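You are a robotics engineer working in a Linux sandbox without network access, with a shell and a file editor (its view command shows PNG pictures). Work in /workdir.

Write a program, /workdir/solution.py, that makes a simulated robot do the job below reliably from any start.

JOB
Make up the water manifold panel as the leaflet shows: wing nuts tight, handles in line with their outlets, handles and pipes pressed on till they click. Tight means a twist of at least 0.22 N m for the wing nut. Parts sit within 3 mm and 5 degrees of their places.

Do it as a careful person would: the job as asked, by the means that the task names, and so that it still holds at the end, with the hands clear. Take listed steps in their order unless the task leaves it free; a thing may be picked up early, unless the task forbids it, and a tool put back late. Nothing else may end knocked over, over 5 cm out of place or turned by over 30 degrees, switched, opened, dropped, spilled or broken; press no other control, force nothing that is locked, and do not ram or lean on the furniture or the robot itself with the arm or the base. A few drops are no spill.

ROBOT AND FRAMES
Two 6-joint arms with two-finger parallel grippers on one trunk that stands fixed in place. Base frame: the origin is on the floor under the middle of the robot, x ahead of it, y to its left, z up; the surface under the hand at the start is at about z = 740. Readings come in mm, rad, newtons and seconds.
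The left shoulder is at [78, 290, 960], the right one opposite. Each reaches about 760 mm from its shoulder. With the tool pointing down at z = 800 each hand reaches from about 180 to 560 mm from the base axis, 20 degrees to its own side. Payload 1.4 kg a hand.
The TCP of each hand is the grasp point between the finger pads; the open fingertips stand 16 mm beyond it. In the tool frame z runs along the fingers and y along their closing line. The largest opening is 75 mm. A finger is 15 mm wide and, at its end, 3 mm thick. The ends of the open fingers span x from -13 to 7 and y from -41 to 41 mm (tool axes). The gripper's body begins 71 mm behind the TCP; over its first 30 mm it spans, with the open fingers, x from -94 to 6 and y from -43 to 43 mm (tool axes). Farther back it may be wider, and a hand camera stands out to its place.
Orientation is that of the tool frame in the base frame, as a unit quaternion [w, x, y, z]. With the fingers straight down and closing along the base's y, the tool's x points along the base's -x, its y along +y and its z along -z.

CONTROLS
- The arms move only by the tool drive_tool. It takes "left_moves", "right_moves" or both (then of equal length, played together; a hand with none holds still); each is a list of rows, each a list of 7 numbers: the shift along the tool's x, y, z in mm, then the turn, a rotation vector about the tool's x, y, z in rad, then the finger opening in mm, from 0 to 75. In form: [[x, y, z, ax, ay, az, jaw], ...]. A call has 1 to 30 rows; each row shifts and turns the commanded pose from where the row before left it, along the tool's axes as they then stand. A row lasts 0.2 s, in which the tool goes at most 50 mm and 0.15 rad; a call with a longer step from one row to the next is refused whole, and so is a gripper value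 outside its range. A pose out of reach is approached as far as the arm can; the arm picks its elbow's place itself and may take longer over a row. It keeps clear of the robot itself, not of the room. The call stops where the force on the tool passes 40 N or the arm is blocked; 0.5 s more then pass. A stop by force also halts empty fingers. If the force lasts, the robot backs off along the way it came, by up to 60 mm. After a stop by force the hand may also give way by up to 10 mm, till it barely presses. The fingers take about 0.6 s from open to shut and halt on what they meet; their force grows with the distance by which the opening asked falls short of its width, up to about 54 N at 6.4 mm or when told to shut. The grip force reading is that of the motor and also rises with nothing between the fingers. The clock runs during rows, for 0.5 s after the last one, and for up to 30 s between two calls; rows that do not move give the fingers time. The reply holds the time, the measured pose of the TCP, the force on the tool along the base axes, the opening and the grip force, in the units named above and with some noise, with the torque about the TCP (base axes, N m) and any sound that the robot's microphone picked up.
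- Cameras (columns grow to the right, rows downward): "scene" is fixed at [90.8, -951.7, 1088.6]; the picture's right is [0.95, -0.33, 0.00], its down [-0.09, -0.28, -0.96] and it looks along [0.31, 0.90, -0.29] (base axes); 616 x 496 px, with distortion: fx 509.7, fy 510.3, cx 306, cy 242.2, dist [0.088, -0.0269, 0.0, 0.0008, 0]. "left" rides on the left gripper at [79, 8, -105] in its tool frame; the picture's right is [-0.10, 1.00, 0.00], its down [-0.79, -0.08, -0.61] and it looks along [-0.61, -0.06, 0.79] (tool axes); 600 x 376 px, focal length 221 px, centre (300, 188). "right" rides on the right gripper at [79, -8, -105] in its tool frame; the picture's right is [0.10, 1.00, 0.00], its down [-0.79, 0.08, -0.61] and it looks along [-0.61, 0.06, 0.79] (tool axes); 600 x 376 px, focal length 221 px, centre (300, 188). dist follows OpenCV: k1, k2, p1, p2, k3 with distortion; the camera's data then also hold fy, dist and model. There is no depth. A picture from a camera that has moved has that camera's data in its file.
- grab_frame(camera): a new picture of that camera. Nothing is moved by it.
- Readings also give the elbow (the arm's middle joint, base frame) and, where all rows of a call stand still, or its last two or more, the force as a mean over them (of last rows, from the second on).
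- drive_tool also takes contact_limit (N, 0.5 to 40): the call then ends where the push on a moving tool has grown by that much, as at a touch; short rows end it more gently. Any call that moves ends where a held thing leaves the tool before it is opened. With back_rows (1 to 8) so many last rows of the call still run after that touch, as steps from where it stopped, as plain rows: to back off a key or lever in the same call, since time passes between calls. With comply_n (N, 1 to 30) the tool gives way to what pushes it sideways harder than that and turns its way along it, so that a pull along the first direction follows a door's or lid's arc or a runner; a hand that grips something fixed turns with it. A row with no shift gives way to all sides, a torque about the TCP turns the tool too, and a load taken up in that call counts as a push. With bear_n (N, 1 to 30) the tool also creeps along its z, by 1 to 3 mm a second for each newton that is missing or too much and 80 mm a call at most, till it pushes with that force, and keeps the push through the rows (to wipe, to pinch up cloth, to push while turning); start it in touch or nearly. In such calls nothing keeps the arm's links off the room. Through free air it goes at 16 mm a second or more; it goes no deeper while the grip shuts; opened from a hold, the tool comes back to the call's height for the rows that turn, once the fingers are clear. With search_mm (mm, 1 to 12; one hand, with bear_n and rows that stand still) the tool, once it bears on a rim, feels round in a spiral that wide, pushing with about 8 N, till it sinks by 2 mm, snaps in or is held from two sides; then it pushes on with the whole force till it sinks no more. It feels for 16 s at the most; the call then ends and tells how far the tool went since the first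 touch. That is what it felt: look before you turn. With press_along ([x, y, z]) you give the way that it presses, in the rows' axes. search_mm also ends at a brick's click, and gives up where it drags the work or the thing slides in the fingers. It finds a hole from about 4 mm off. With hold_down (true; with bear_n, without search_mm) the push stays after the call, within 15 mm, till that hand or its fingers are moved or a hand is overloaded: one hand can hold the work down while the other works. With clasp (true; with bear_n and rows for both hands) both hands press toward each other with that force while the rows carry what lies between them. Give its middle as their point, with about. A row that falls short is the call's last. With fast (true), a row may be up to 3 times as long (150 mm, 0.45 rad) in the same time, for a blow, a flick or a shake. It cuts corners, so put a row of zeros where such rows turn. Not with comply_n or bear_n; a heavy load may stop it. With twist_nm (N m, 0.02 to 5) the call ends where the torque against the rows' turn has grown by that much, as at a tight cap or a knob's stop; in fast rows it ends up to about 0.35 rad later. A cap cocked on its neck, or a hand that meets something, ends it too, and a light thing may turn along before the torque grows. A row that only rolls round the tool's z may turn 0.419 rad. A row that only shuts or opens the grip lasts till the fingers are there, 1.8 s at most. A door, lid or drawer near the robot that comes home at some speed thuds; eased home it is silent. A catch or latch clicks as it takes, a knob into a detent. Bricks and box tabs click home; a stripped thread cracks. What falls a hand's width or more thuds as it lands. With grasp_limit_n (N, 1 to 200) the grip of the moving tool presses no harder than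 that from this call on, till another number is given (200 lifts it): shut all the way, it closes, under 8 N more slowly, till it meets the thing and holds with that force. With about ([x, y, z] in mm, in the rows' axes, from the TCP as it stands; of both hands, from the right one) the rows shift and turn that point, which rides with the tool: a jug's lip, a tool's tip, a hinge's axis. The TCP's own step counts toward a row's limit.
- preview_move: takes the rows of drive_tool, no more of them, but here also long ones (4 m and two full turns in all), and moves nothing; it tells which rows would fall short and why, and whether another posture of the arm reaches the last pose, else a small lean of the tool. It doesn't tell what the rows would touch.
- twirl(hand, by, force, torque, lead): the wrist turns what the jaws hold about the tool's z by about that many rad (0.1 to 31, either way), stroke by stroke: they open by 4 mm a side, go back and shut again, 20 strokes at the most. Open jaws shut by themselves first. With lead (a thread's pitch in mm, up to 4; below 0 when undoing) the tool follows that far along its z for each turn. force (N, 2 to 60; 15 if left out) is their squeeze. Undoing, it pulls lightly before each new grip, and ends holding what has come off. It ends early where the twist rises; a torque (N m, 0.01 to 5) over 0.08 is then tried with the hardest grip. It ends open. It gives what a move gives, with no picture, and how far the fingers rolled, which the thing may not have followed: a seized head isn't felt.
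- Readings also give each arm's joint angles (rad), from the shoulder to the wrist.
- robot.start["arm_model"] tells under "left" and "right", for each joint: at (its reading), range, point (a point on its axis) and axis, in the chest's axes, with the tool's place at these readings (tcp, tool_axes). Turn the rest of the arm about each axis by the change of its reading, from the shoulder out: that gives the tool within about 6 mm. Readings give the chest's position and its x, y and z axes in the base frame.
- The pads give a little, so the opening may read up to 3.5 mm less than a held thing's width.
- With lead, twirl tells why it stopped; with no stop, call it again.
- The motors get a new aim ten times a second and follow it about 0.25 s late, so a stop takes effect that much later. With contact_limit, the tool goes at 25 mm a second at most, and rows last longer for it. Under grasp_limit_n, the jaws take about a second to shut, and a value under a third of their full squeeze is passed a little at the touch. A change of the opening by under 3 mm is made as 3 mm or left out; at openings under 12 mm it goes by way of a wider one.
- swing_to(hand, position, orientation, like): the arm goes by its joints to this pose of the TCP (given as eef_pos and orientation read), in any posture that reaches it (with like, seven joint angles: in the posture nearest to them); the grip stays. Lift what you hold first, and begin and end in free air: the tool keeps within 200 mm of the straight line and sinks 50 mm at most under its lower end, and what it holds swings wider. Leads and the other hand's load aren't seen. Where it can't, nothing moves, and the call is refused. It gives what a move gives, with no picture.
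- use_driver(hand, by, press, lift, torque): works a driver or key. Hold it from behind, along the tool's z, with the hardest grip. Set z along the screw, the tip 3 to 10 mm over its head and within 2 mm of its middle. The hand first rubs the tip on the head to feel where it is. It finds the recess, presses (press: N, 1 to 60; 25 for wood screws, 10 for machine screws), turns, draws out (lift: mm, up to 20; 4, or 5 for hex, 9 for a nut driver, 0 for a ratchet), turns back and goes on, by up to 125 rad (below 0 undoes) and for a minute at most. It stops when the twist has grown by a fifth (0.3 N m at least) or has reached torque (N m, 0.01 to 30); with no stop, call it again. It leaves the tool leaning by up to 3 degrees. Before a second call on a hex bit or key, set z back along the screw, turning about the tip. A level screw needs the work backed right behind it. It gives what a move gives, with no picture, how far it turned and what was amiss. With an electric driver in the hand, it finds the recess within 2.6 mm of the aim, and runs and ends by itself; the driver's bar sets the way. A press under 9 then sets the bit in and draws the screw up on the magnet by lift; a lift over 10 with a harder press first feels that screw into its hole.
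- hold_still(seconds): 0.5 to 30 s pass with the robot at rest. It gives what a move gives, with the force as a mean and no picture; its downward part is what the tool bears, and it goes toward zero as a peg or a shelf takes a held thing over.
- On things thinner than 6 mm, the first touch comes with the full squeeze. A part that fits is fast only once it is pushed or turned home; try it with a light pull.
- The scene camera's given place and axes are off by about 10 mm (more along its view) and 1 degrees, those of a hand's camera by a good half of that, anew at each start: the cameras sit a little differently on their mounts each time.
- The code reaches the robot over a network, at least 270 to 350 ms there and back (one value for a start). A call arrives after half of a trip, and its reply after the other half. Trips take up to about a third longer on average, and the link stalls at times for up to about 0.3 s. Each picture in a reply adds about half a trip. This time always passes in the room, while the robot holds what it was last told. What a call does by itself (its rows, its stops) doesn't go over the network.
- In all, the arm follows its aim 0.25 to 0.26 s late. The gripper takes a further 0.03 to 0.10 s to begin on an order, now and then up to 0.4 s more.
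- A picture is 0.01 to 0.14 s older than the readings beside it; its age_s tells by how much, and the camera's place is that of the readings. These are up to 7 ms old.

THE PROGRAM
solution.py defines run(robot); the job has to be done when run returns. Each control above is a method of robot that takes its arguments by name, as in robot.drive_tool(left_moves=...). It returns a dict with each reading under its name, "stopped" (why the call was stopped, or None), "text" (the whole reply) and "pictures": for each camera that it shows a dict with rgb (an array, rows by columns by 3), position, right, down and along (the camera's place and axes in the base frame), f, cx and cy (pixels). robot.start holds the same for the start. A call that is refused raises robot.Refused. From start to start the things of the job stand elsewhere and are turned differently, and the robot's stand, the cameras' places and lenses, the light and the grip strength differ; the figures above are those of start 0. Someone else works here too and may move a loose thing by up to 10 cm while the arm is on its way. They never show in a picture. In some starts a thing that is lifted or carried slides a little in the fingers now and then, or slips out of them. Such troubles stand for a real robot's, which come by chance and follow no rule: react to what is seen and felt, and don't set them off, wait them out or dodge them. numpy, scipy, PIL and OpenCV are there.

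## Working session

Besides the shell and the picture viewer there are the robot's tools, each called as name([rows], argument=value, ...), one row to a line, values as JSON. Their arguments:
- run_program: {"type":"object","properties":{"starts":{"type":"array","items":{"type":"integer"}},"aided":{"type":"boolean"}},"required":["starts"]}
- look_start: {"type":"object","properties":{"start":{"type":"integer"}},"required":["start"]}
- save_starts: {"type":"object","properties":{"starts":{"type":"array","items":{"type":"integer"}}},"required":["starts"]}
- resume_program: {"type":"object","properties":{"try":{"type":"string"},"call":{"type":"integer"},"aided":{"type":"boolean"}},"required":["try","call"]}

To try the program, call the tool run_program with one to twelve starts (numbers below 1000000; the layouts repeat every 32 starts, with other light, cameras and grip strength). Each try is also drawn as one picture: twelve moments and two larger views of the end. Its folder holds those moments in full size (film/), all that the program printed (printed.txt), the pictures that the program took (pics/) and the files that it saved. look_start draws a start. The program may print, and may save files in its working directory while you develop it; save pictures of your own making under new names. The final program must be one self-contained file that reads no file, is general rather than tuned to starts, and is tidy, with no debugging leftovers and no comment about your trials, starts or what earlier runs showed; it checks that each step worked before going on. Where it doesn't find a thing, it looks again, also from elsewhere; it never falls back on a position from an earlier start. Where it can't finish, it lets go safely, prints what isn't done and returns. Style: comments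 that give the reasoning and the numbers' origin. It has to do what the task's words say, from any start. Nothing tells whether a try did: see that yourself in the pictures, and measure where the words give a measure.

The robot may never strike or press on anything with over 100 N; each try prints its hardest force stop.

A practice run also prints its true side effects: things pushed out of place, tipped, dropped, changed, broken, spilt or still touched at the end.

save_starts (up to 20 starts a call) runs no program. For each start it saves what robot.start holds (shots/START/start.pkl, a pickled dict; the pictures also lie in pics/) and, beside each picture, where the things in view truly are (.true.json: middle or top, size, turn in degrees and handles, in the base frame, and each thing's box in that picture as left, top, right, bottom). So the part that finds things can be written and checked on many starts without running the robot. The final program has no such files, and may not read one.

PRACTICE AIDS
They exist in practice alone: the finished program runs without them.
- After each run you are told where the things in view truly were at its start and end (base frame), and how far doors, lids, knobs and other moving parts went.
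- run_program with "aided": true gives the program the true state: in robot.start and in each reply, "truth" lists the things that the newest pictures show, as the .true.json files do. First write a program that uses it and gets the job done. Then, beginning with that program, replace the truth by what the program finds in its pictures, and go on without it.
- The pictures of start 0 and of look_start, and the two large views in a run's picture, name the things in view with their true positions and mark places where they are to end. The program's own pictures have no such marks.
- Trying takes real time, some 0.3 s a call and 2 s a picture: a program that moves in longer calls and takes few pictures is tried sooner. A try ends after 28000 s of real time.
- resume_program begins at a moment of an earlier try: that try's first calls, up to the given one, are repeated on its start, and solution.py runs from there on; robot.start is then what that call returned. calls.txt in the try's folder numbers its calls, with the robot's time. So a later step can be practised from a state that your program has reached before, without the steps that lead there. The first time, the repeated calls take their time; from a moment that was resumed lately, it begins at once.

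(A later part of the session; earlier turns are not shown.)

run_program(starts=[0,28,2,5], aided=true)

```text
start 0: the program ran to its end; ended at 1153 s after 433 calls; force stops 0; side effects: none; picture: runs/020_start0/film.png
truly, at the start (base frame, mm): manifold panel middle [440.0, -133.0, 796.0], turned -90.0 degrees; hot manifold middle [482.0, -356.0, 779.0], turned -180.0 degrees; clamp bar middle [379.0, -464.0, 760.0], turned 0.0 degrees; cold manifold middle [480.0, 89.0, 779.0], turned 0.0 degrees; clamp bar middle [377.0, 196.0, 760.0], turned 0.0 degrees; wing nut middle [326.0, -352.0, 761.0], turned 35.0 degrees; red valve handle middle [288.0, -493.0, 763.0], turned -154.0 degrees; red pipe stub middle [566.0, -478.0, 799.0], turned -90.0 degrees; red valve handle middle [236.0, -397.0, 749.0], turned 44.0 degrees; red pipe stub middle [506.0, -478.0, 799.0], turned -90.0 degrees; red valve handle middle [331.0, -436.0, 763.0], turned 102.0 degrees; red pipe stub middle [446.0, -478.0, 799.0], turned -90.0 degrees; wing nut middle [328.0, 210.0, 761.0], turned 30.0 degrees; blue valve handle middle [265.0, -8.0, 748.0], turned 0.0 degrees; blue pipe stub middle [564.0, 212.0, 799.0], turned -90.0 degrees; blue valve handle middle [264.0, 206.0, 748.0], turned 44.0 degrees
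truly, at the end (base frame, mm): manifold panel middle [438.0, -133.0, 796.0], turned -89.0 degrees; hot manifold middle [504.0, -125.0, 803.0], turned -89.0 degrees; clamp bar middle [440.0, -225.0, 818.0], turned 91.0 degrees; cold manifold middle [372.0, -127.0, 803.0], turned 91.0 degrees; clamp bar middle [436.0, -40.0, 818.0], turned 91.0 degrees; wing nut middle [436.0, -41.0, 834.0], turned 68.0 degrees; red valve handle middle [288.0, -493.0, 763.0], turned -154.0 degrees; red pipe stub middle [566.0, -478.0, 799.0], turned -90.0 degrees; red valve handle middle [236.0, -397.0, 749.0], turned 44.0 degrees; red pipe stub middle [506.0, -478.0, 799.0], turned -90.0 degrees; red valve handle middle [331.0, -436.0, 763.0], turned 102.0 degrees; red pipe stub middle [446.0, -478.0, 799.0], turned -90.0 degrees; wing nut middle [328.0, 210.0, 761.0], turned 30.0 degrees; blue valve handle middle [265.0, -8.0, 748.0], turned 0.0 degrees; blue pipe stub middle [564.0, 212.0, 799.0], turned -90.0 degrees; blue valve handle middle [264.0, 206.0, 748.0], turned 38.0 degrees
10 troubles: the right camera does not find the panel; the cold manifold is not where I thought; the grip on the wing nut reads 13.5 mm; the grip on the wing nut reads 13.8 mm; the grip on the wing nut reads 13.9 mm; the grip on the wing nut reads 13.9 mm; I give up after seven tries; Not done: red pipe not fitted, red pipe not fitted, red pipe not fitte

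start 28: the program ran to its end; ended at 745 s after 254 calls; force stops 0; side effects: none; picture: runs/020_start28/film.png
truly, at the start (base frame, mm): manifold panel middle [540.0, -90.0, 796.0], turned -90.0 degrees; hot manifold middle [581.0, -313.0, 779.0], turned 180.0 degrees; clamp bar middle [478.0, -420.0, 760.0], turned 0.0 degrees; cold manifold middle [581.0, 133.0, 779.0], turned 0.0 degrees; clamp bar middle [478.0, 240.0, 760.0], turned 0.0 degrees; wing nut middle [415.0, -445.0, 764.0], turned -90.0 degrees; red valve handle middle [414.0, -334.0, 763.0], turned -67.0 degrees; red pipe stub middle [665.0, -435.0, 799.0], turned -90.0 degrees; red valve handle middle [377.0, -160.0, 763.0], turned -145.0 degrees; red pipe stub middle [605.0, -435.0, 799.0], turned -90.0 degrees; red valve handle middle [364.0, -416.0, 757.0], turned -87.0 degrees; red pipe stub middle [545.0, -435.0, 799.0], turned -90.0 degrees; wing nut middle [403.0, 245.0, 761.0], turned 57.0 degrees; blue valve handle middle [412.0, 90.0, 763.0], turned -90.0 degrees; blue pipe stub middle [665.0, 255.0, 799.0], turned -90.0 degrees; blue valve handle middle [416.0, 128.0, 763.0], turned 106.0 degrees
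truly, at the end (base frame, mm): manifold panel middle [540.0, -90.0, 796.0], turned -90.0 degrees; hot manifold middle [606.0, -83.0, 803.0], turned -90.0 degrees; clamp bar middle [478.0, -420.0, 760.0], turned 0.0 degrees; cold manifold middle [474.0, -85.0, 803.0], turned 90.0 degrees; clamp bar middle [467.0, 12.0, 800.0], turned 94.0 degrees; wing nut middle [415.0, -445.0, 764.0], turned -90.0 degrees; red valve handle middle [414.0, -334.0, 763.0], turned -67.0 degrees; red pipe stub middle [665.0, -435.0, 799.0], turned -90.0 degrees; red valve handle middle [377.0, -160.0, 763.0], turned -145.0 degrees; red pipe stub middle [605.0, -435.0, 799.0], turned -90.0 degrees; red valve handle middle [364.0, -416.0, 757.0], turned -86.0 degrees; red pipe stub middle [545.0, -435.0, 799.0], turned -90.0 degrees; wing nut middle [403.0, 245.0, 761.0], turned 57.0 degrees; blue valve handle middle [412.0, 90.0, 763.0], turned -90.0 degrees; blue pipe stub middle [665.0, 255.0, 799.0], turned -90.0 degrees; blue valve handle middle [416.0, 128.0, 763.0], turned 106.0 degrees
9 troubles: the cold manifold lies otherwise than I planned for; the clamp bar is not where I thought; the clamp bar lies otherwise than I planned for; the clamp bar has turned in the fingers too far to be put in place; the clamp bar is not where I thought; the clamp bar has turned in the fingers too far to be put in place; I give up after seven tries; Not done: red pipe not fitted, red pipe not fitted, red pipe not fitte

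start 2: the program ran to its end; ended at 1104 s after 416 calls; force stops 0; side effects: none; picture: runs/020_start2/film.png
truly, at the start (base frame, mm): manifold panel middle [379.0, -256.0, 796.0], turned -91.0 degrees; hot manifold middle [464.0, -526.0, 779.0], turned 0.0 degrees; clamp bar middle [501.0, -437.0, 760.0], turned -95.0 degrees; cold manifold middle [423.0, -34.0, 779.0], turned -1.0 degrees; clamp bar middle [321.0, 75.0, 760.0], turned -1.0 degrees; wing nut middle [218.0, -296.0, 761.0], turned -60.0 degrees; red valve handle middle [218.0, -224.0, 763.0], turned 19.0 degrees; red pipe stub middle [500.0, -602.0, 799.0], turned -91.0 degrees; red valve handle middle [336.0, -425.0, 763.0], turned 127.0 degrees; red pipe stub middle [440.0, -602.0, 799.0], turned -91.0 degrees; red valve handle middle [313.0, -491.0, 763.0], turned 18.0 degrees; red pipe stub middle [380.0, -601.0, 799.0], turned -91.0 degrees; wing nut middle [267.0, 113.0, 761.0], turned 58.0 degrees; blue valve handle middle [262.0, -79.0, 763.0], turned 100.0 degrees; blue pipe stub middle [508.0, 88.0, 799.0], turned -91.0 degrees; blue valve handle middle [254.0, -19.0, 763.0], turned -91.0 degrees
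truly, at the end (base frame, mm): manifold panel middle [388.0, -256.0, 796.0], turned -98.0 degrees; hot manifold middle [454.0, -258.0, 804.0], turned -98.0 degrees; clamp bar middle [375.0, -347.0, 818.0], turned -97.0 degrees; cold manifold middle [323.0, -242.0, 803.0], turned 82.0 degrees; clamp bar middle [400.0, -164.0, 818.0], turned -97.0 degrees; wing nut middle [218.0, -296.0, 761.0], turned -60.0 degrees; red valve handle middle [284.0, -583.0, 763.0], turned -120.0 degrees; red pipe stub middle [500.0, -602.0, 799.0], turned -91.0 degrees; red valve handle middle [336.0, -425.0, 763.0], turned 127.0 degrees; red pipe stub middle [440.0, -602.0, 799.0], turned -91.0 degrees; red valve handle middle [313.0, -491.0, 763.0], turned 18.0 degrees; red pipe stub middle [380.0, -601.0, 799.0], turned -91.0 degrees; wing nut middle [376.0, -347.0, 834.0], turned -87.0 degrees; blue valve handle middle [262.0, -79.0, 763.0], turned 100.0 degrees; blue pipe stub middle [508.0, 88.0, 799.0], turned -91.0 degrees; blue valve handle middle [254.0, -19.0, 763.0], turned -91.0 degrees
11 troubles: the red handle is not where I thought; the hot manifold slipped out of the fingers; the hot manifold lies otherwise than I planned for; the grip on the wing nut reads 14.8 mm; the grip on the wing nut reads 14.8 mm; the grip on the wing nut reads 14.8 mm; I give up after seven tries; Not done: red pipe not fitted, red pipe not fitted, red pipe not fitte

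start 5: the program ran to its end; ended at 694 s after 253 calls; force stops 0; side effects: none; picture: runs/020_start5/film.png
truly, at the start (base frame, mm): manifold panel middle [509.0, -185.0, 796.0], turned 96.0 degrees; hot manifold middle [534.0, -398.0, 779.0], turned -178.0 degrees; clamp bar middle [484.0, -560.0, 760.0], turned 92.0 degrees; cold manifold middle [522.0, 47.0, 779.0], turned 2.0 degrees; clamp bar middle [416.0, 151.0, 760.0], turned 2.0 degrees; wing nut middle [360.0, -510.0, 761.0], turned -45.0 degrees; red valve handle middle [364.0, -360.0, 763.0], turned -88.0 degrees; red pipe stub middle [622.0, -518.0, 799.0], turned -88.0 degrees; red valve handle middle [417.0, -504.0, 763.0], turned 106.0 degrees; red pipe stub middle [562.0, -520.0, 799.0], turned -88.0 degrees; red valve handle middle [304.0, -365.0, 748.0], turned 104.0 degrees; red pipe stub middle [502.0, -521.0, 799.0], turned -88.0 degrees; wing nut middle [352.0, 175.0, 764.0], turned -88.0 degrees; blue valve handle middle [379.0, 6.0, 763.0], turned 6.0 degrees; blue pipe stub middle [603.0, 172.0, 799.0], turned -88.0 degrees; blue valve handle middle [329.0, -212.0, 763.0], turned 23.0 degrees
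truly, at the end (base frame, mm): manifold panel middle [509.0, -185.0, 796.0], turned 96.0 degrees; hot manifold middle [444.0, -198.0, 803.0], turned 96.0 degrees; clamp bar middle [484.0, -561.0, 760.0], turned 92.0 degrees; cold manifold middle [574.0, -184.0, 803.0], turned -84.0 degrees; clamp bar middle [518.0, -277.0, 818.0], turned -82.0 degrees; wing nut middle [360.0, -510.0, 761.0], turned -45.0 degrees; red valve handle middle [419.0, -436.0, 763.0], turned -77.0 degrees; red pipe stub middle [622.0, -518.0, 799.0], turned -88.0 degrees; red valve handle middle [417.0, -504.0, 763.0], turned 106.0 degrees; red pipe stub middle [562.0, -520.0, 799.0], turned -88.0 degrees; red valve handle middle [304.0, -365.0, 748.0], turned 104.0 degrees; red pipe stub middle [502.0, -521.0, 799.0], turned -88.0 degrees; wing nut middle [352.0, 175.0, 764.0], turned -88.0 degrees; blue valve handle middle [379.0, 6.0, 763.0], turned 6.0 degrees; blue valve handle middle [329.0, -212.0, 763.0], turned 23.0 degrees; blue valve handle middle [351.0, 110.0, 763.0], turned -88.0 degrees
9 troubles: the clamp bar is not right on its seat; the grip on the clamp bar reads 23.5 mm; the grip on the clamp bar reads 23.5 mm; I find no way to grip the clamp bar and put it in place; the grip on the clamp bar reads 23.5 mm; the grip on the clamp bar reads 23.5 mm; I give up after seven tries; Not done: red pipe not fitted, red pipe not fitted, red pipe not fitte
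```

```bash
cd /workdir; sed -n '/MARK 01/,$p' runs/020_start0/trace.txt | cut -c1-170 | head -150
```

```text
[119 267s] MARK 01
[119 267s] STEP clear_way
[119 269s] STEP fit_manifold hot manifold
[119 269s] ROUTE hot manifold [ 481. -363.  780.] tilt 0 cost 1.2 right w 20.3 d 8 lean [10. 10.] goal 0 [ 471. -139.  797.] 1s
[121 286s]  look 33 r pan 0.98 hotman 0.77 true-est [ 0.6  0.2 -0.6] yaw -90 tilt 0
[123 290s]  look 34 r pan 0.97 hotman 0.80 true-est [ 0.6  0.1 -0.7] yaw -90 tilt 0
[125 295s]  grip [ 0.8 -1.1  1.4 -0.  -0.2 -0.2] 19.6
[127 302s]  look 35 r pan 1.00 hotman 0.78 true-est [-0.1 -0.2 -0.6] yaw -90 tilt 0
[129 310s]  look 36 r pan 0.83 hotman 0.77 [ 2.6 -1.6 33. ] t1.0 y-0.9 true-est [-0.2 -0.1 -0.1] yaw -1 tilt 0
[131 315s]  look 37 r pan 0.56 hotman 0.74 [ 2.3 -0.  20.3] t0.4 y0.0 true-est [-0.8  0.7 -0.1] yaw 0 tilt 1
[133 321s]  look 38 r pan 0.76 hotman 0.77 [-1.5 -1.5  9.1] t0.4 y0.1 true-est [-0.1  0.1 -0.4] yaw 0 tilt 1
[135 328s]  look 39 r pan 0.80 hotman 0.77 [ 1.1  0.3 13.7] t0.1 y0.1 true-est [-0.6 -0.6 -0.3] yaw 0 tilt 1
[136 337s]  down [ 0.7 -0.1  0.2] t0.2 y-0.0 F [-9.4, -3.6, -2.5]
[139 346s]  look 40 r pan 0.80 hotman 0.80 true-est [-0.4 -0.5 -0.9] yaw 0 tilt 0
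[139 346s] CHECK hot manifold [ 0.9  0.3 -0.2] t0.8 y0.1 true-est [-0.4 -0.5 -0.9] yaw 0 tilt 0
[139 346s] MARK 02
[139 346s] STEP clear_way
[139 348s] STEP fit_manifold cold manifold
[139 349s] ROUTE cold manifold [484.  84. 780.] tilt 1 cost 2.3 right w 30.4 d 8 lean [15. 14.] goal 0 [ 411. -139.  797.] 1s
[141 356s]  look 41 r pan 0.78 colman 0.10 true?
[141 356s] PRINT Trying again: the cold manifold is not where I thought
[147 370s]  look 42 l pan 0.94 colman 0.08 
[149 374s]  look 43 l pan 0.81 colman 0.10 
[149 376s]  search cold manifold [485.  85. 780.] -> [482. 122. 780.] tilt 0 0.55
[149 376s] ROUTE cold manifold [482. 122. 780.] tilt 0 cost 2.7 left w 20.3 d 8 lean [30. 30.] goal 0 [ 411. -139.  797.] 1s
[152 395s]  look 44 l pan 0.66 colman 0.78 blupip 0.39 winnut 0.39 true-est [-1.3 -0.5 -0.8] yaw 89 tilt 0
[154 413s]  look 45 l pan 0.54 colman 0.62 true-est [-1.3 -0.6 -0.8] yaw 89 tilt 0
[156 435s]  grip [11.4 -3.4 -1.1 -0.5 -2.7 -0.8] 19.6
[158 443s]  look 46 l pan 0.73 colman 0.65 true-est [-1.7 -1.1 -1.1] yaw 89 tilt 1
[160 454s]  look 47 l pan 0.84 colman 0.61 [-0.1 -1.2 31.4] t1.2 y-0.9 true-est [ 0.7 -0.7 -1.3] yaw 0 tilt 1
[162 462s]  look 48 l pan 0.85 hotman 0.36 colman 0.61 [ 1.4 -0.2 19.9] t0.9 y-0.6 true-est [ 0.2 -0.4 -1. ] yaw 0 tilt 1
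[164 469s]  look 49 l pan 0.85 colman 0.60 [ 0.1  1.  13.5] t0.5 y-0.2 true-est [ 0.5 -1.3 -1. ] yaw 0 tilt 1
[165 478s]  down [-0.7 -0.3  1.1] t0.1 y-0.3 F [3.6, -6.6, 2.3]
[168 487s]  look 50 l pan 0.79 colman 0.76 blupip 0.36 true-est [-0.5 -0.4 -1.1] yaw 0 tilt 0
[168 487s] CHECK cold manifold [0.1 0.2 0.6] t0.1 y0.1 true-est [-0.5 -0.4 -1.1] yaw 0 tilt 0
[168 487s] MARK 03
[168 487s] STEP fit_bar clamp bar
[168 487s] ROUTE clamp bar [382. 193. 760.] tilt 179 cost 2.6 left w 16 d 11.0 lean [10. 10.] goal 0 [442. -46. 812.] 1s
[170 494s]  look 51 l clabar 0.76 true-est [-0.6 -0.6  0.1] yaw -90 tilt 0
[172 498s]  look 52 l clabar 0.65 true-est [-0.6 -0.5  0.1] yaw -90 tilt 0
[174 502s]  grip [-1.7 -0.3 -0.7 -0.  -0.2 -0. ] 15.4
[176 507s]  look 53 l clabar 0.58 true-est [-1.4 -0.6 -0.7] yaw -89 tilt 1
[178 516s]  look 54 l pan 0.73 clabar 0.82 [ 0.7 -1.5 52.2] t1.0 y-0.7 true-est [ 0.3  0.4 -0.1] yaw 0 tilt 1
[180 523s]  look 55 l pan 0.71 clabar 0.70 [ 0.1 -2.5 38.9] t0.2 y-0.4 true-est [-0.2  0.5  0.2] yaw 0 tilt 0
[182 530s]  look 56 l pan 0.75 clabar 0.89 [-0.2  0.  29.5] t0.1 y0.1 true-est [ 0.2  1.  -0.4] yaw 0 tilt 1
[183 536s]  down [ 0.1  1.  17.9] t0.2 y0.1 F [-4.6, 3.2, -2.8]
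[184 544s]  down [-0.6  0.3  3.1] t0.2 y0.0 F [5.9, -6.0, -0.9]
[185 552s]  down [0.4 1.9 0.7] t0.7 y0.2 F [6.8, -6.3, 3.3]
[189 567s]  look 57 l pan 0.74 clabar 0.75 true-est [-0.8 -0.2  0.2] yaw 0 tilt 0
[189 567s] CHECK clamp bar [-0.2 -0.  -0.1] t2.5 y0.2 true-est [-0.8 -0.2  0.2] yaw 0 tilt 0
[192 576s]  look 58 r pan 0.77 clabar 0.57 true-est [-0.9 -0.8  0.2] yaw 0 tilt 0
[194 582s]  look 59 r pan 0.88 clabar 0.69 true-est [-0.8 -0.8 -0.2] yaw 0 tilt 0
[194 582s] MARK 04
[194 582s] STEP fit_bar clamp bar
[194 582s] ROUTE clamp bar [ 377. -469.  761.] tilt 0 cost 2.0 right w 16 d 8.0 lean [0. 0.] goal 0 [ 441. -231.  812.] 0s
[197 588s]  look 60 r clabar 0.92 true-est [ 1.4 -0.1 -0.4] yaw -90 tilt 0
[199 591s]  look 61 r clabar 0.93 true-est [ 1.5 -0.  -0.4] yaw -90 tilt 0
[201 595s]  grip [-0.4  0.1 -0.   0.   0.2 -0.2] 15.4
[203 599s]  look 62 r clabar 0.74 true-est [ 2.2  0.  -0.9] yaw -89 tilt 0
[205 608s]  look 63 r pan 0.88 clabar 0.67 [ 0.7 -3.6 46.7] t0.5 y-0.7 true-est [-0.7  0.6 -0.6] yaw 0 tilt 1
[207 614s]  look 64 r pan 0.86 clabar 0.68 [-2.2  0.3 34.7] t0.2 y0.2 true-est [-0.8  0.7 -0.6] yaw 1 tilt 2
[209 620s]  look 65 r pan 0.85 clabar 0.72 [ 2.3  1.1 32.6] t0.3 y0.1 true-est [-0.2 -0.1 -0.5] yaw 1 tilt 1
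[211 626s]  look 66 r pan 0.85 clabar 0.56 [-2.2 -0.4 29.6] t0.3 y-0.2 true-est [-0.8  0.4 -0.5] yaw 0 tilt 2
[212 631s]  down [-0.1 -0.6 19.8] t0.0 y-0.1 F [-1.3, 1.5, -3.1]
[213 637s]  down [0.7 1.3 5. ] t0.2 y0.3 F [-3.9, -1.9, -2.5]
[214 645s]  down [ 1.2 -1.4  0.7] t0.4 y0.0 F [-7.4, -1.1, -0.8]
[217 652s]  look 67 r pan 0.86 clabar 0.81 true-est [ 0.9 -0.7 -0.1] yaw 1 tilt 0
[217 652s] CHECK clamp bar [ 0.  -0.2  0.2] t1.3 y0.5 true-est [ 0.9 -0.7 -0.1] yaw 1 tilt 0
[217 652s] MARK 05
[217 652s] STEP start_nut wing nut
[217 653s] ROUTE wing nut [ 325. -356.  762.] tilt 89 cost 6.2 right w 37.6 d 10.5 lean [19. 70.] goal 6 [442. -47. 830.] 1s
[219 658s]  look 68 r pan 0.83 winnut 0.92 true-est [ 1.3 -0.6 -1.2] yaw -55 tilt 90
[221 661s]  look 69 r pan 0.78 winnut 0.95 true-est [ 1.3 -0.7 -1.2] yaw -55 tilt 90
[223 665s]  grip [ 0.7  0.1  0.3 -0.3 -0.1  0.3] 36.4
[225 669s]  look 70 r pan 0.80 winnut 0.90 true-est [ 1.  -0.8 -1.5] yaw -54 tilt 90
[227 678s]  look 71 r pan 0.95 winnut 0.96 [ 4.4  0.  33.6] t1.3 y-0.1 true-est [ 0.7 -0.8 -0.4] yaw 1 tilt 1
[229 684s]  look 72 r pan 0.63 winnut 0.95 [ 1.3  0.2 17.9] t0.3 y0.2 true-est [-0.4 -0.2  0.3] yaw 1 tilt 1
[231 689s]  look 73 r pan 0.74 colman 0.39 winnut 0.94 [ 1.7  0.5 13.9] t0.2 y0.1 true-est [ 0.3 -0.4  0.3] yaw 1 tilt 0
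[233 694s]  look 74 r pan 0.75 colman 0.40 winnut 0.94 [ 2.7  0.  14.9] t0.4 y0.1 true-est [ 0.4 -1.   0.3] yaw 1 tilt 0
[234 701s]  down [4.1 2.8 7.9] t1.6 y-0.4 F [-1.2, -1.7, -0.7]
[235 710s]  down [5.6 2.9 7.6] t2.4 y-0.7 F [1.5, 3.0, 0.7]
[237 716s]  look 75 r pan 0.72 winnut 0.92 [ 3.   0.4 15.2] t0.4 y-0.3 true-est [ 0.1 -0.4 -0. ] yaw 1 tilt 1
[238 723s]  down [-0.7  1.3  2.8] t0.2 y0.1 F [-1.2, -1.7, 1.1]
[240 729s]  look 76 r pan 0.71 winnut 0.89 [0.8 0.7 3.2] t0.2 y-0.2 true-est [ 0.2 -0.7  0. ] yaw 1 tilt 8
[243 735s]  look 77 r pan 0.78 clabar 0.23 winnut 0.98 true-est [-0.  -0.1 -0.2] yaw 2 tilt 0
[243 735s] CHECK wing nut [-0.   0.   0.4] t0.1 y2.4 true-est [-0.  -0.1 -0.2] yaw 2 tilt 0
[243 735s] MARK 06
[243 735s] STEP tighten wing nut
[245 741s]  look 78 r pan 0.87 winnut 0.76 true-est [-0.3 -0.  -0.3] yaw 2 tilt 0
[251 770s] STROKE r w15 d8 lean 10 plan 2.97 2.96 False z 58.0 F [-10.9, -5.5, -3.6] M [0.14, -0.26, 0.08]
[254 776s]  look 79 r pan 0.90 winnut 0.87 true-est [-0.1  0.  -0.8] yaw 13 tilt 0
[259 801s] STROKE r w15 d8 lean 10 plan 3.24 3.24 False z 57.5 F [-2.6, -4.2, 0.3] M [0.17, -0.14, 0.11]
[262 806s]  look 80 r pan 0.87 winnut 0.83 true-est [-0.1  0.  -0.3] yaw 7 tilt 0
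[268 828s] STROKE r w15 d8 lean 10 plan 3.11 3.10 False z 57.0 F [-6.2, -6.1, 0.5] M [-0.03, -0.01, 0.08]
[271 833s]  look 81 r pan 0.87 winnut 0.78 true-est [-0.1  0.  -0.9] yaw 9 tilt 0
[277 868s] STROKE r w15 d8 lean 10 plan 3.11 3.10 False z 56.6 F [-7.0, -5.3, 0.4] M [-0.08, -0.08, 0.11]
[280 875s]  look 82 r pan 0.87 winnut 0.79 true-est [-0.1  0.  -0.4] yaw 11 tilt 0
[286 916s] STROKE r w15 d8 lean 10 plan 3.11 3.10 False z 56.1 F [-8.6, -8.0, 0.2] M [0.19, -0.2, 0.1]
[289 924s]  look 83 r pan 0.87 winnut 0.80 true-est [-0.1  0.  -1. ] yaw 13 tilt 0
[295 955s] STROKE r w15 d8 lean 10 plan 3.11 3.10 False z 55.6 F [-5.6, -4.0, -0.1] M [-0.04, -0.03, 0.1]
[298 962s]  look 84 r pan 0.84 winnut 0.79 true-est [-0.1  0.  -0.5] yaw 14 tilt 0
[304 1005s] STROKE r w15 d8 lean 10 plan 3.11 3.10 False z 55.2 F [6.6, 2.9, 2.5] M [0.06, -0.07, 0.08]
[307 1012s]  look 85 r pan 0.90 winnut 0.78 true-est [-0.1 -0.  -1.1] yaw 17 tilt 0
[313 1044s] STROKE r w15 d8 lean 10 plan 3.24 3.24 False z 54.8 F [-0.2, -1.5, 0.0] M [-0.05, 0.16, 0.11]
[316 1052s]  look 86 r pan 0.85 winnut 0.77 true-est [-0.1  0.1 -0.6] yaw 12 tilt 0
[322 1085s] STROKE r w15 d11 lean 10 plan 3.11 3.10 False z 54.3 F [-4.3, -2.9, -1.6] M [-0.06, -0.11, 0.08]
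[325 1093s]  look 87 r pan 0.87 winnut 0.73 true-est [-0.1  0.  -1.1] yaw 13 tilt 0
[331 1138s] STROKE r w15 d11 lean 10 plan 3.11 3.09 False z 53.8 F [-4.0, -3.6, -0.1] M [0.05, -0.07, 0.13]
[334 1146s]  look 88 r pan 0.89 winnut 0.73 true-est [-1.1  0.  -0.6] yaw 16 tilt 0
[340 1190s] STROKE r w15 d11 lean 10 plan 3.24 3.23 False z 53.3 F [-9.1, -6.6, -0.2] M [-0.05, -0.15, 0.11]
[343 1198s]  look 89 r pan 0.86 winnut 0.76 true-est [-1.1  0.  -1.1] yaw 10 tilt 0
[349 1240s] STROKE r w15 d11 lean 10 plan 3.11 3.09 False z 52.8 F [-1.9, -2.6, 0.2] M [-0.1, 0.15, 0.15]
[352 1247s]  look 90 r pan 0.86 winnut 0.76 true-est [-0.1  0.  -0.6] yaw 12 tilt 0
[355 1268s]     25 {'twist_nm': 0.3} [438.4, -41.9, 846.2] F [-1.3, 0.0, -0.1] M [0.0, -0.03, -0.2] o 13.8 stopped in row 9 (right hand): the torque grew by the amount as
[358 1278s] STROKE r w15 d11 lean 10 plan 3.11 0.87 True z 52.6 F [-1.0, 0.1, -0.2] M [-0.02, -0.08, -0.17]
[360 1284s]  look 91 r pan 0.85 winnut 0.77 true-est [-0.1 -0.  -0.4] yaw -37 tilt 0
[363 1309s]     26 {'twist_nm': 0.3} [456.4, -33.1, 849.9] F [1.0, -0.3, 0.1] M [-0.03, 0.02, -0.1] o 0.0 stopped in row 25 (right hand): the held thing left the tool; th
[366 1316s] STROKE r w38 d8 lean 10 plan 3.24 3.08 False z 52.1 F [0.3, -0.5, -0.4] M [-0.03, -0.05, -0.11]
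[369 1324s]  look 92 r pan 0.81 winnut 0.69 true-est [ 0.5 -0.   0.2] yaw -53 tilt 0
[372 1343s]     26 {'twist_nm': 0.3} [442.8, -27.4, 848.3] F [-8.6, -3.2, -3.2] M [0.08, -0.12, -0.33] o 2.9 stopped in row 10 (right hand): the held thing left the tool;
[375 1355s] STROKE r w38 d8 lean 10 plan 3.24 1.15 False z 51.8 F [-8.4, -2.7, -3.6] M [-0.03, -0.04, -0.31]
[377 1360s]  look 93 r pan 0.84 winnut 0.40 true-est [ 0.6 -0.1  0.1] yaw -22 tilt 0
[379 1365s] PRINT Trying again: the grip on the wing nut reads 13.5 mm
[386 1399s]  look 94 r pan 0.87 winnut 0.44 true-est [ 0.6 -0.1  0. ] yaw -22 tilt 0
[388 1406s] PRINT Trying again: the grip on the wing nut reads 13.8 mm
[394 1432s]  look 95 r pan 0.86 winnut 0.47 true-est [ 0.6 -0.2 -0. ] yaw -22 tilt 0
[396 1438s] PRINT Trying again: the grip on the wing nut reads 13.9 mm
[402 1465s]  look 96 r pan 0.83 winnut 0.47 true-est [ 0.7 -0.2 -0. ] yaw -23 tilt 0
[404 1471s] PRINT Trying again: the grip on the wing nut reads 13.9 mm
[410 1502s]  look 97 r pan 0.83 winnut 0.43 true-est [-0.3 -0.1 -0.1] yaw -23 tilt 0
[412 1508s] PRINT Trying again: the grip on the wing nut reads 13.9 mm
[418 1535s]  look 98 r pan 0.84 winnut 0.45 true-est [-0.3 -0.1 -0.1] yaw -23 tilt 0
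[420 1542s] PRINT Trying again: the grip on the wing nut reads 13.9 mm
[426 1571s]  look 99 r pan 0.87 winnut 0.49 true-est [-0.3 -0.1 -0.1] yaw -23 tilt 0
[428 1577s] PRINT Trying again: the grip on the wing nut reads 13.9 mm
[428 1577s] PRINT I give up after seven tries
[428 1577s] STEP finish
[433 1605s] PRINT Not done: red pipe not fitted, red pipe not fitted, red pipe not fitted, blue pipe not fitted, blue pipe not fitted, blue pipe not fitted, red handle no
[433 1605s] PRINT calls 433 secs 1605 cpu 123
```

```bash
cd /workdir && wc -l src/*.py exp/*.py tools/*
```

```text
   205 src/arm.py
   227 src/find.py
   169 src/hands.py
    11 src/head.py
   212 src/job.py
   100 src/kin.py
   194 src/plan.py
   101 src/shapes.py
   101 src/solid.py
    90 src/space.py
   313 src/work.py
   445 src/world.py
    48 exp/collect.py
    36 exp/common.py
    73 exp/debug.py
    34 exp/e1.py
    12 exp/e2.py
    19 exp/e3.py
    22 exp/e4.py
    13 exp/e5.py
    26 exp/e6.py
    23 exp/e7.py
    19 exp/e8.py
    30 exp/e9.py
    59 exp/full.py
     5 exp/s1.py
    25 tools/closefit.py
    11 tools/crops.py
    18 tools/leads.py
    32 tools/lg.py
     9 tools/ls_truth.py
     6 tools/mk.sh
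    53 tools/off.py
    24 tools/ortho.py
    58 tools/plantest.py
    64 tools/refine.py
    57 tools/sfm.py
    86 tools/shapefit.py
    32 tools/shapes0.py
    13 tools/tab.py
   165 tools/work_old.txt
  3240 total
```

```bash
cd /workdir && cat src/head.py src/job.py
```

```text
from contextlib import suppress

import cv2
import numpy as np
from numpy.linalg import inv
from scipy.linalg import block_diag
from scipy.ndimage import gaussian_filter1d, maximum_filter1d
from scipy.spatial import ConvexHull
from scipy.spatial.transform import Rotation as Rot

DICE = np.random.default_rng(1)   # for the searches that go by random trials


# ---------------------------------------------------------------- the job

def seat_at(x, y, z):
    return pose(None, [x, y, z])


class Job(Hands):
    """The leaflet's steps. A part counts as fitted, and gets its seat, only once a picture shows it there."""
    SIDE = {RED: 1, BLUE: -1}   # each manifold's outlets rest on the strip of its colour
    THREAD_Z = 58               # a nut slips this low over the stud's plain tip, by the pictures

    def attempt(self, step, *args):
        for turn in range(7):
            try:
                if turn:
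                    self.recover()
                return step(*args)
            except (Trouble, self.robot.Refused) as trouble:
                print('Trying again:', trouble)
        raise Trouble('I give up after seven tries')

    def free(self, seats):
        taken = [part.seat[:3, 3] for part in self.parts if part.seat is not None]
        return [seat for seat in seats if all(np.linalg.norm(seat[:3, 3] - p) > 3 for p in taken)]

    def check(self, part, seat, shift, height, tilt, turn):
        """Demands that the part lies within these limits of its seat; a doubt is settled from two more sides."""
        for last in False, True:
            off, *angles = self.miss(part, seat)
            if np.linalg.norm(off[:2]) < shift and abs(off[2]) < height and (np.abs(angles) < (tilt, turn)).all() and not part.misses:
                part.seat = seat
                return
            if not last:
                part.loosen(part.doubt(0.03, 0.03, 1, 1))
                self.inspect(part.middle, 30 + part.shape.radius / 2, watch=part)
        raise Trouble('the %s is not right on its seat' % part.name)

    def clear_way(self):
        """Moves small parts aside that lie on the panel, or that no hand could reach once it is built up."""
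        built = [Ghost(self.manifolds[colour][0].shape, seat_at(side * SEAT_X, 0, SEAT_Z), self.panel) for colour, side in self.SIDE.items()]
        built += [Ghost(self.nuts[0].shape, seat_at(0, y, self.THREAD_Z), self.panel) for y in (STUD_Y, -STUD_Y)]
        manifolds = self.manifolds[RED] + self.manifolds[BLUE]
        for part in self.loose():
            outside = (abs(carry(inv(self.panel.T), part.middle[None])[0, :2]) - [130, 135]).max()
            if part in manifolds or outside > 80:
                continue
            self.review(part)
            now, later = (min(cost for arm in self.arms for cost, _ in picks(arm, self.relief(arm.other.parked, *change), part))
                          for change in ((), (manifolds, built)))
            if now < NEVER and (outside < 0 or later > now + 3):
                places = resting_places(part.kind, self.spots(part))
                route = self.route(part, moved(places, 0.5 * UP), 30, 3 * (places[:, 2, 2] < 0.9))
                stop = inv(self.tray.T) @ [route.target, route.settled]
                self.take(route)
                self.set_down(route.arm, *stop)

    def fit_manifold(self, part, side):
        # 8 mm over its seat the round body is still 2 mm clear of the saddles' posts.
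        arm, seat = self.bring(part, [seat_at(side * SEAT_X, 0, SEAT_Z)], 40)
        self.offer(arm, seat, 8)
        self.enter(arm, seat, 8, 7.3)
        self.let_go(arm, self.panel.T @ seat, self.panel, 0.01, 0.015, 1, 1)
        self.check(part, seat, 2.3, 1.2, 1.8, 2)

    def fit_bar(self, part):
        mouth = STUD_TOP - BAR_Z
        arm, seat = self.bring(part, self.free([seat_at(0, y, BAR_Z) for y in (STUD_Y, -STUD_Y)]), mouth + 24)
        self.offer(arm, seat, mouth)
        self.enter(arm, seat, mouth, 5)
        # Its hole has 1 mm of play. It keeps inward till it is below the fence's top, 7.5 mm
        # up, then outward to pass the manifolds' collars, which stand 3.9 mm above the seat.
        for height, outward in (4.5, -1.5), (-1.5, 2.5):
            place = self.panel.T @ moved(seat, outward * np.sign(seat[1, 3]) * Y)
            arm.settle(self.over(arm, place, height), 1.3, free=False)
        self.let_go(arm, self.panel.T @ seat, self.panel, 0.02, 0.04, 0.7, 1.2)
        self.check(part, seat, 2, 1.3, 2.3, 4)

    def start_nut(self, part):
        mouth = STUD_TOP - self.THREAD_Z
        studs = self.free([seat_at(0, y, self.THREAD_Z) for y in (STUD_Y, -STUD_Y)])
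        arm, seat = self.bring(part, [stud @ pose(spin(Z, a)) for stud in studs for a in np.radians(range(0, 180, 15))], mouth + 24)
        self.offer(arm, seat, mouth)
        self.enter(arm, seat, mouth, 4.5)
        arm.relax()
        self.expect(part, self.look(arm))
        shift, tilt, _ = self.miss(part, seat)
        if np.linalg.norm(shift[:2]) > 2.2 or shift[2] > mouth - 3 or tilt > 12:   # let go now, it would fall off
            raise Trouble('the wing nut is not over its stud')
        self.let_go(arm, self.panel.T @ seat, self.panel, 0.15, 0.03, 0.5, 1.2)
        self.check(part, seat, 2, 4, 10, 180)

    def on_stud(self, nut, turn=0):
        """The nut's pose, set true on its stud and turned clockwise so far along the thread of 1 mm pitch."""
        L = inv(self.panel.T) @ nut.T
        return self.panel.T @ pose(spin(Z, np.arctan2(L[1, 0], L[0, 0]) - turn), [*nut.seat[:2, 3], L[2, 3] - turn / 2 / np.pi])

    def plan_stroke(self, nut):
        """The arm, the grip and the turns of the longest stroke about the stud, leaning if it is far."""
        turns, kind, plans = np.arange(25) * 0.135, nut.kind, []
        T = np.array([self.on_stud(nut, turn) for turn in turns])[:, None, None] @ kind.grips
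        for arm in self.arms:
            costs = pose_costs(arm, self.relief(arm.other.parked, [nut]), T, self.NUT_CLEAR, 20).reshape(len(turns), -1)
            able = np.cumprod(costs < NEVER, 0)
            count = able.sum(0)
            worth = turns[1] * count - 0.3 * (costs * able).sum(0) / count.clip(1) - 0.1 * np.repeat(kind.depth - 8, len(kind.same))
            # Only the hold across the wings' tips is sure to carry the full twist.
            worth += 0.5 * np.repeat(kind.width > 30, len(kind.same)) - 0.3 * (arm is not self.nearest(nut.middle)) - NEVER * (count < 4)
            k = worth.argmax()
            plans.append((worth[k], arm, k // len(kind.same), kind.grips.reshape(-1, 4, 4)[k], turns[1:count[k]]))
        worth, *plan = max(plans, key=lambda plan: plan[0])
        if worth < -NEVER / 2:
            raise Trouble('no hand can turn the wing nut')
        return plan

    NUT_CLEAR = 50   # the opening that leaves 6 mm beside the wings' tips
    TWIST = 0.3      # N m: the job wants 0.22, and the stop comes some 0.07 later

    def stroke(self, nut):
        """Turns the nut by one stroke; returns how far, and whether the twist ended it."""
        arm, way, grip, turns = self.plan_stroke(nut)
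        self.park(arm.other)
        arm.jaw = self.NUT_CLEAR
        arm.go(backed(self.on_stud(nut) @ grip, 20), self.relief(arm.other.column))
        self.expect(nut, self.look(arm, nut, (0.3, 0.02, 0.5, 1)))
        arm.settle(self.on_stud(nut) @ grip, 2.5)
        arm.grip(0)
        if not -4 < arm.opening - nut.kind.width[way] < 2:
            raise Trouble('the grip on the wing nut reads %.1f mm' % arm.opening)
        start, hold = arm.T, inv(self.on_stud(nut)) @ arm.T
        stopped = arm.follow([self.on_stud(nut, turn) @ hold for turn in turns], twist_nm=self.TWIST)
        turned = (0.5 - rotvec(arm.T[:3, :3] @ start[:3, :3].T)[2]) % (2 * np.pi) - 0.5
        nut.lay(self.on_stud(nut, turned), self.panel, 0.1, 0.01, 0.3, 0.4)
        self.panel.loosen(spread(Z, 0.004, 0, 0.7, 0))
        arm.relax()
        arm.grip(self.NUT_CLEAR)
        arm.loosen(1)
        arm.line(backed(arm.T, 28), 9)
        return turned, 'torque' in str(stopped)

    def tighten(self, nut):
        """It is tight when it lies on the bar and the twist has ended two strokes in a row, the second at once."""
        was_stopped = False
        for _ in range(45):
            turned, stopped = self.stroke(nut)
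            if stopped and was_stopped and turned < 0.9 and (inv(self.panel.T) @ nut.T)[2, 3] < BAR_Z + 12 + 2:
                nut.tight = True
                return
            was_stopped = stopped
        raise Trouble('the wing nut does not get tight')

    def press_on(self, part, seats, mouth):
        """Fits a handle or a pipe: presses it straight down in steps of about 7 N till it clicks."""
        arm, seat = self.bring(part, self.free(seats), mouth + 24)
        self.offer(arm, seat, mouth)
        arm.sounds = ''
        self.enter(arm, seat, mouth, 4)
        for _ in range(16):
            room = 35 - arm.push   # at 40 N the robot would back off and pull the part out again
            if 'snap' in arm.sounds or room < 2 or arm.drive([moved(arm.aim, -min(room / arm.STIFF, 5) * UP)], 3):
                break
        self.panel.loosen(spread(Z, 0.004, 0, 0.7, 0))
        self.let_go(arm, self.panel.T @ seat, self.panel, 0.04, 0.015, 0.5, 1.2)
        if 'snap' not in arm.sounds:
            raise Trouble('the %s has not clicked' % part.name)
        self.check(part, seat, 2, 2.2, 4, 3.5 if part.shape.radius < 30 else 180)

    def steps(self):
        """The steps that are still to be done, in the leaflet's order."""
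        def unfitted(parts):
            return [part for part in parts if part.seat is None]

        far_first = sorted(self.SIDE.items(), key=lambda item: -item[1] * self.panel.T[0, 0])   # so as not to reach over
        for colour, side in far_first:
            for manifold in unfitted(self.manifolds[colour]):
                yield self.clear_way,
                yield self.fit_manifold, manifold, side
        for bar in unfitted(self.bars):
            yield self.fit_bar, bar
        for nut in self.nuts:
            if nut.seat is None:
                yield self.start_nut, nut
            if not nut.tight:
                yield self.tighten, nut
        for parts, x, z, mouth in ((self.handles, STEM_X, STEM_FOOT, STEM_TOP - STEM_FOOT),
                                   (self.pipes, SOCKET_X, SOCKET_TOP - SOCKET_DEPTH, SOCKET_DEPTH)):
            for colour, side in far_first:
                for part in unfitted(parts[colour]):
                    yield self.press_on, part, [seat_at(side * (SEAT_X + x), y, SEAT_Z + z) for y in BRANCHES], mouth

    def build(self):
        self.attempt(self.survey)
        for step in self.steps():
            self.attempt(*step)

    def finish(self):
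        self.recover()
        for arm in self.arms:
            self.park(arm)


def run(robot):
    job = Job(robot)
    for step in job.build, lambda: job.attempt(job.finish):
        try:
            step()
        except Trouble as trouble:
            print(trouble)
    undone = [part.name + ' not fitted' for part in job.parts if part.seat is None]
    undone += ['wing nut not tight' for nut in job.nuts if not nut.tight]
    print('Not done: ' + ', '.join(undone) if undone else 'The panel is made up.')
```

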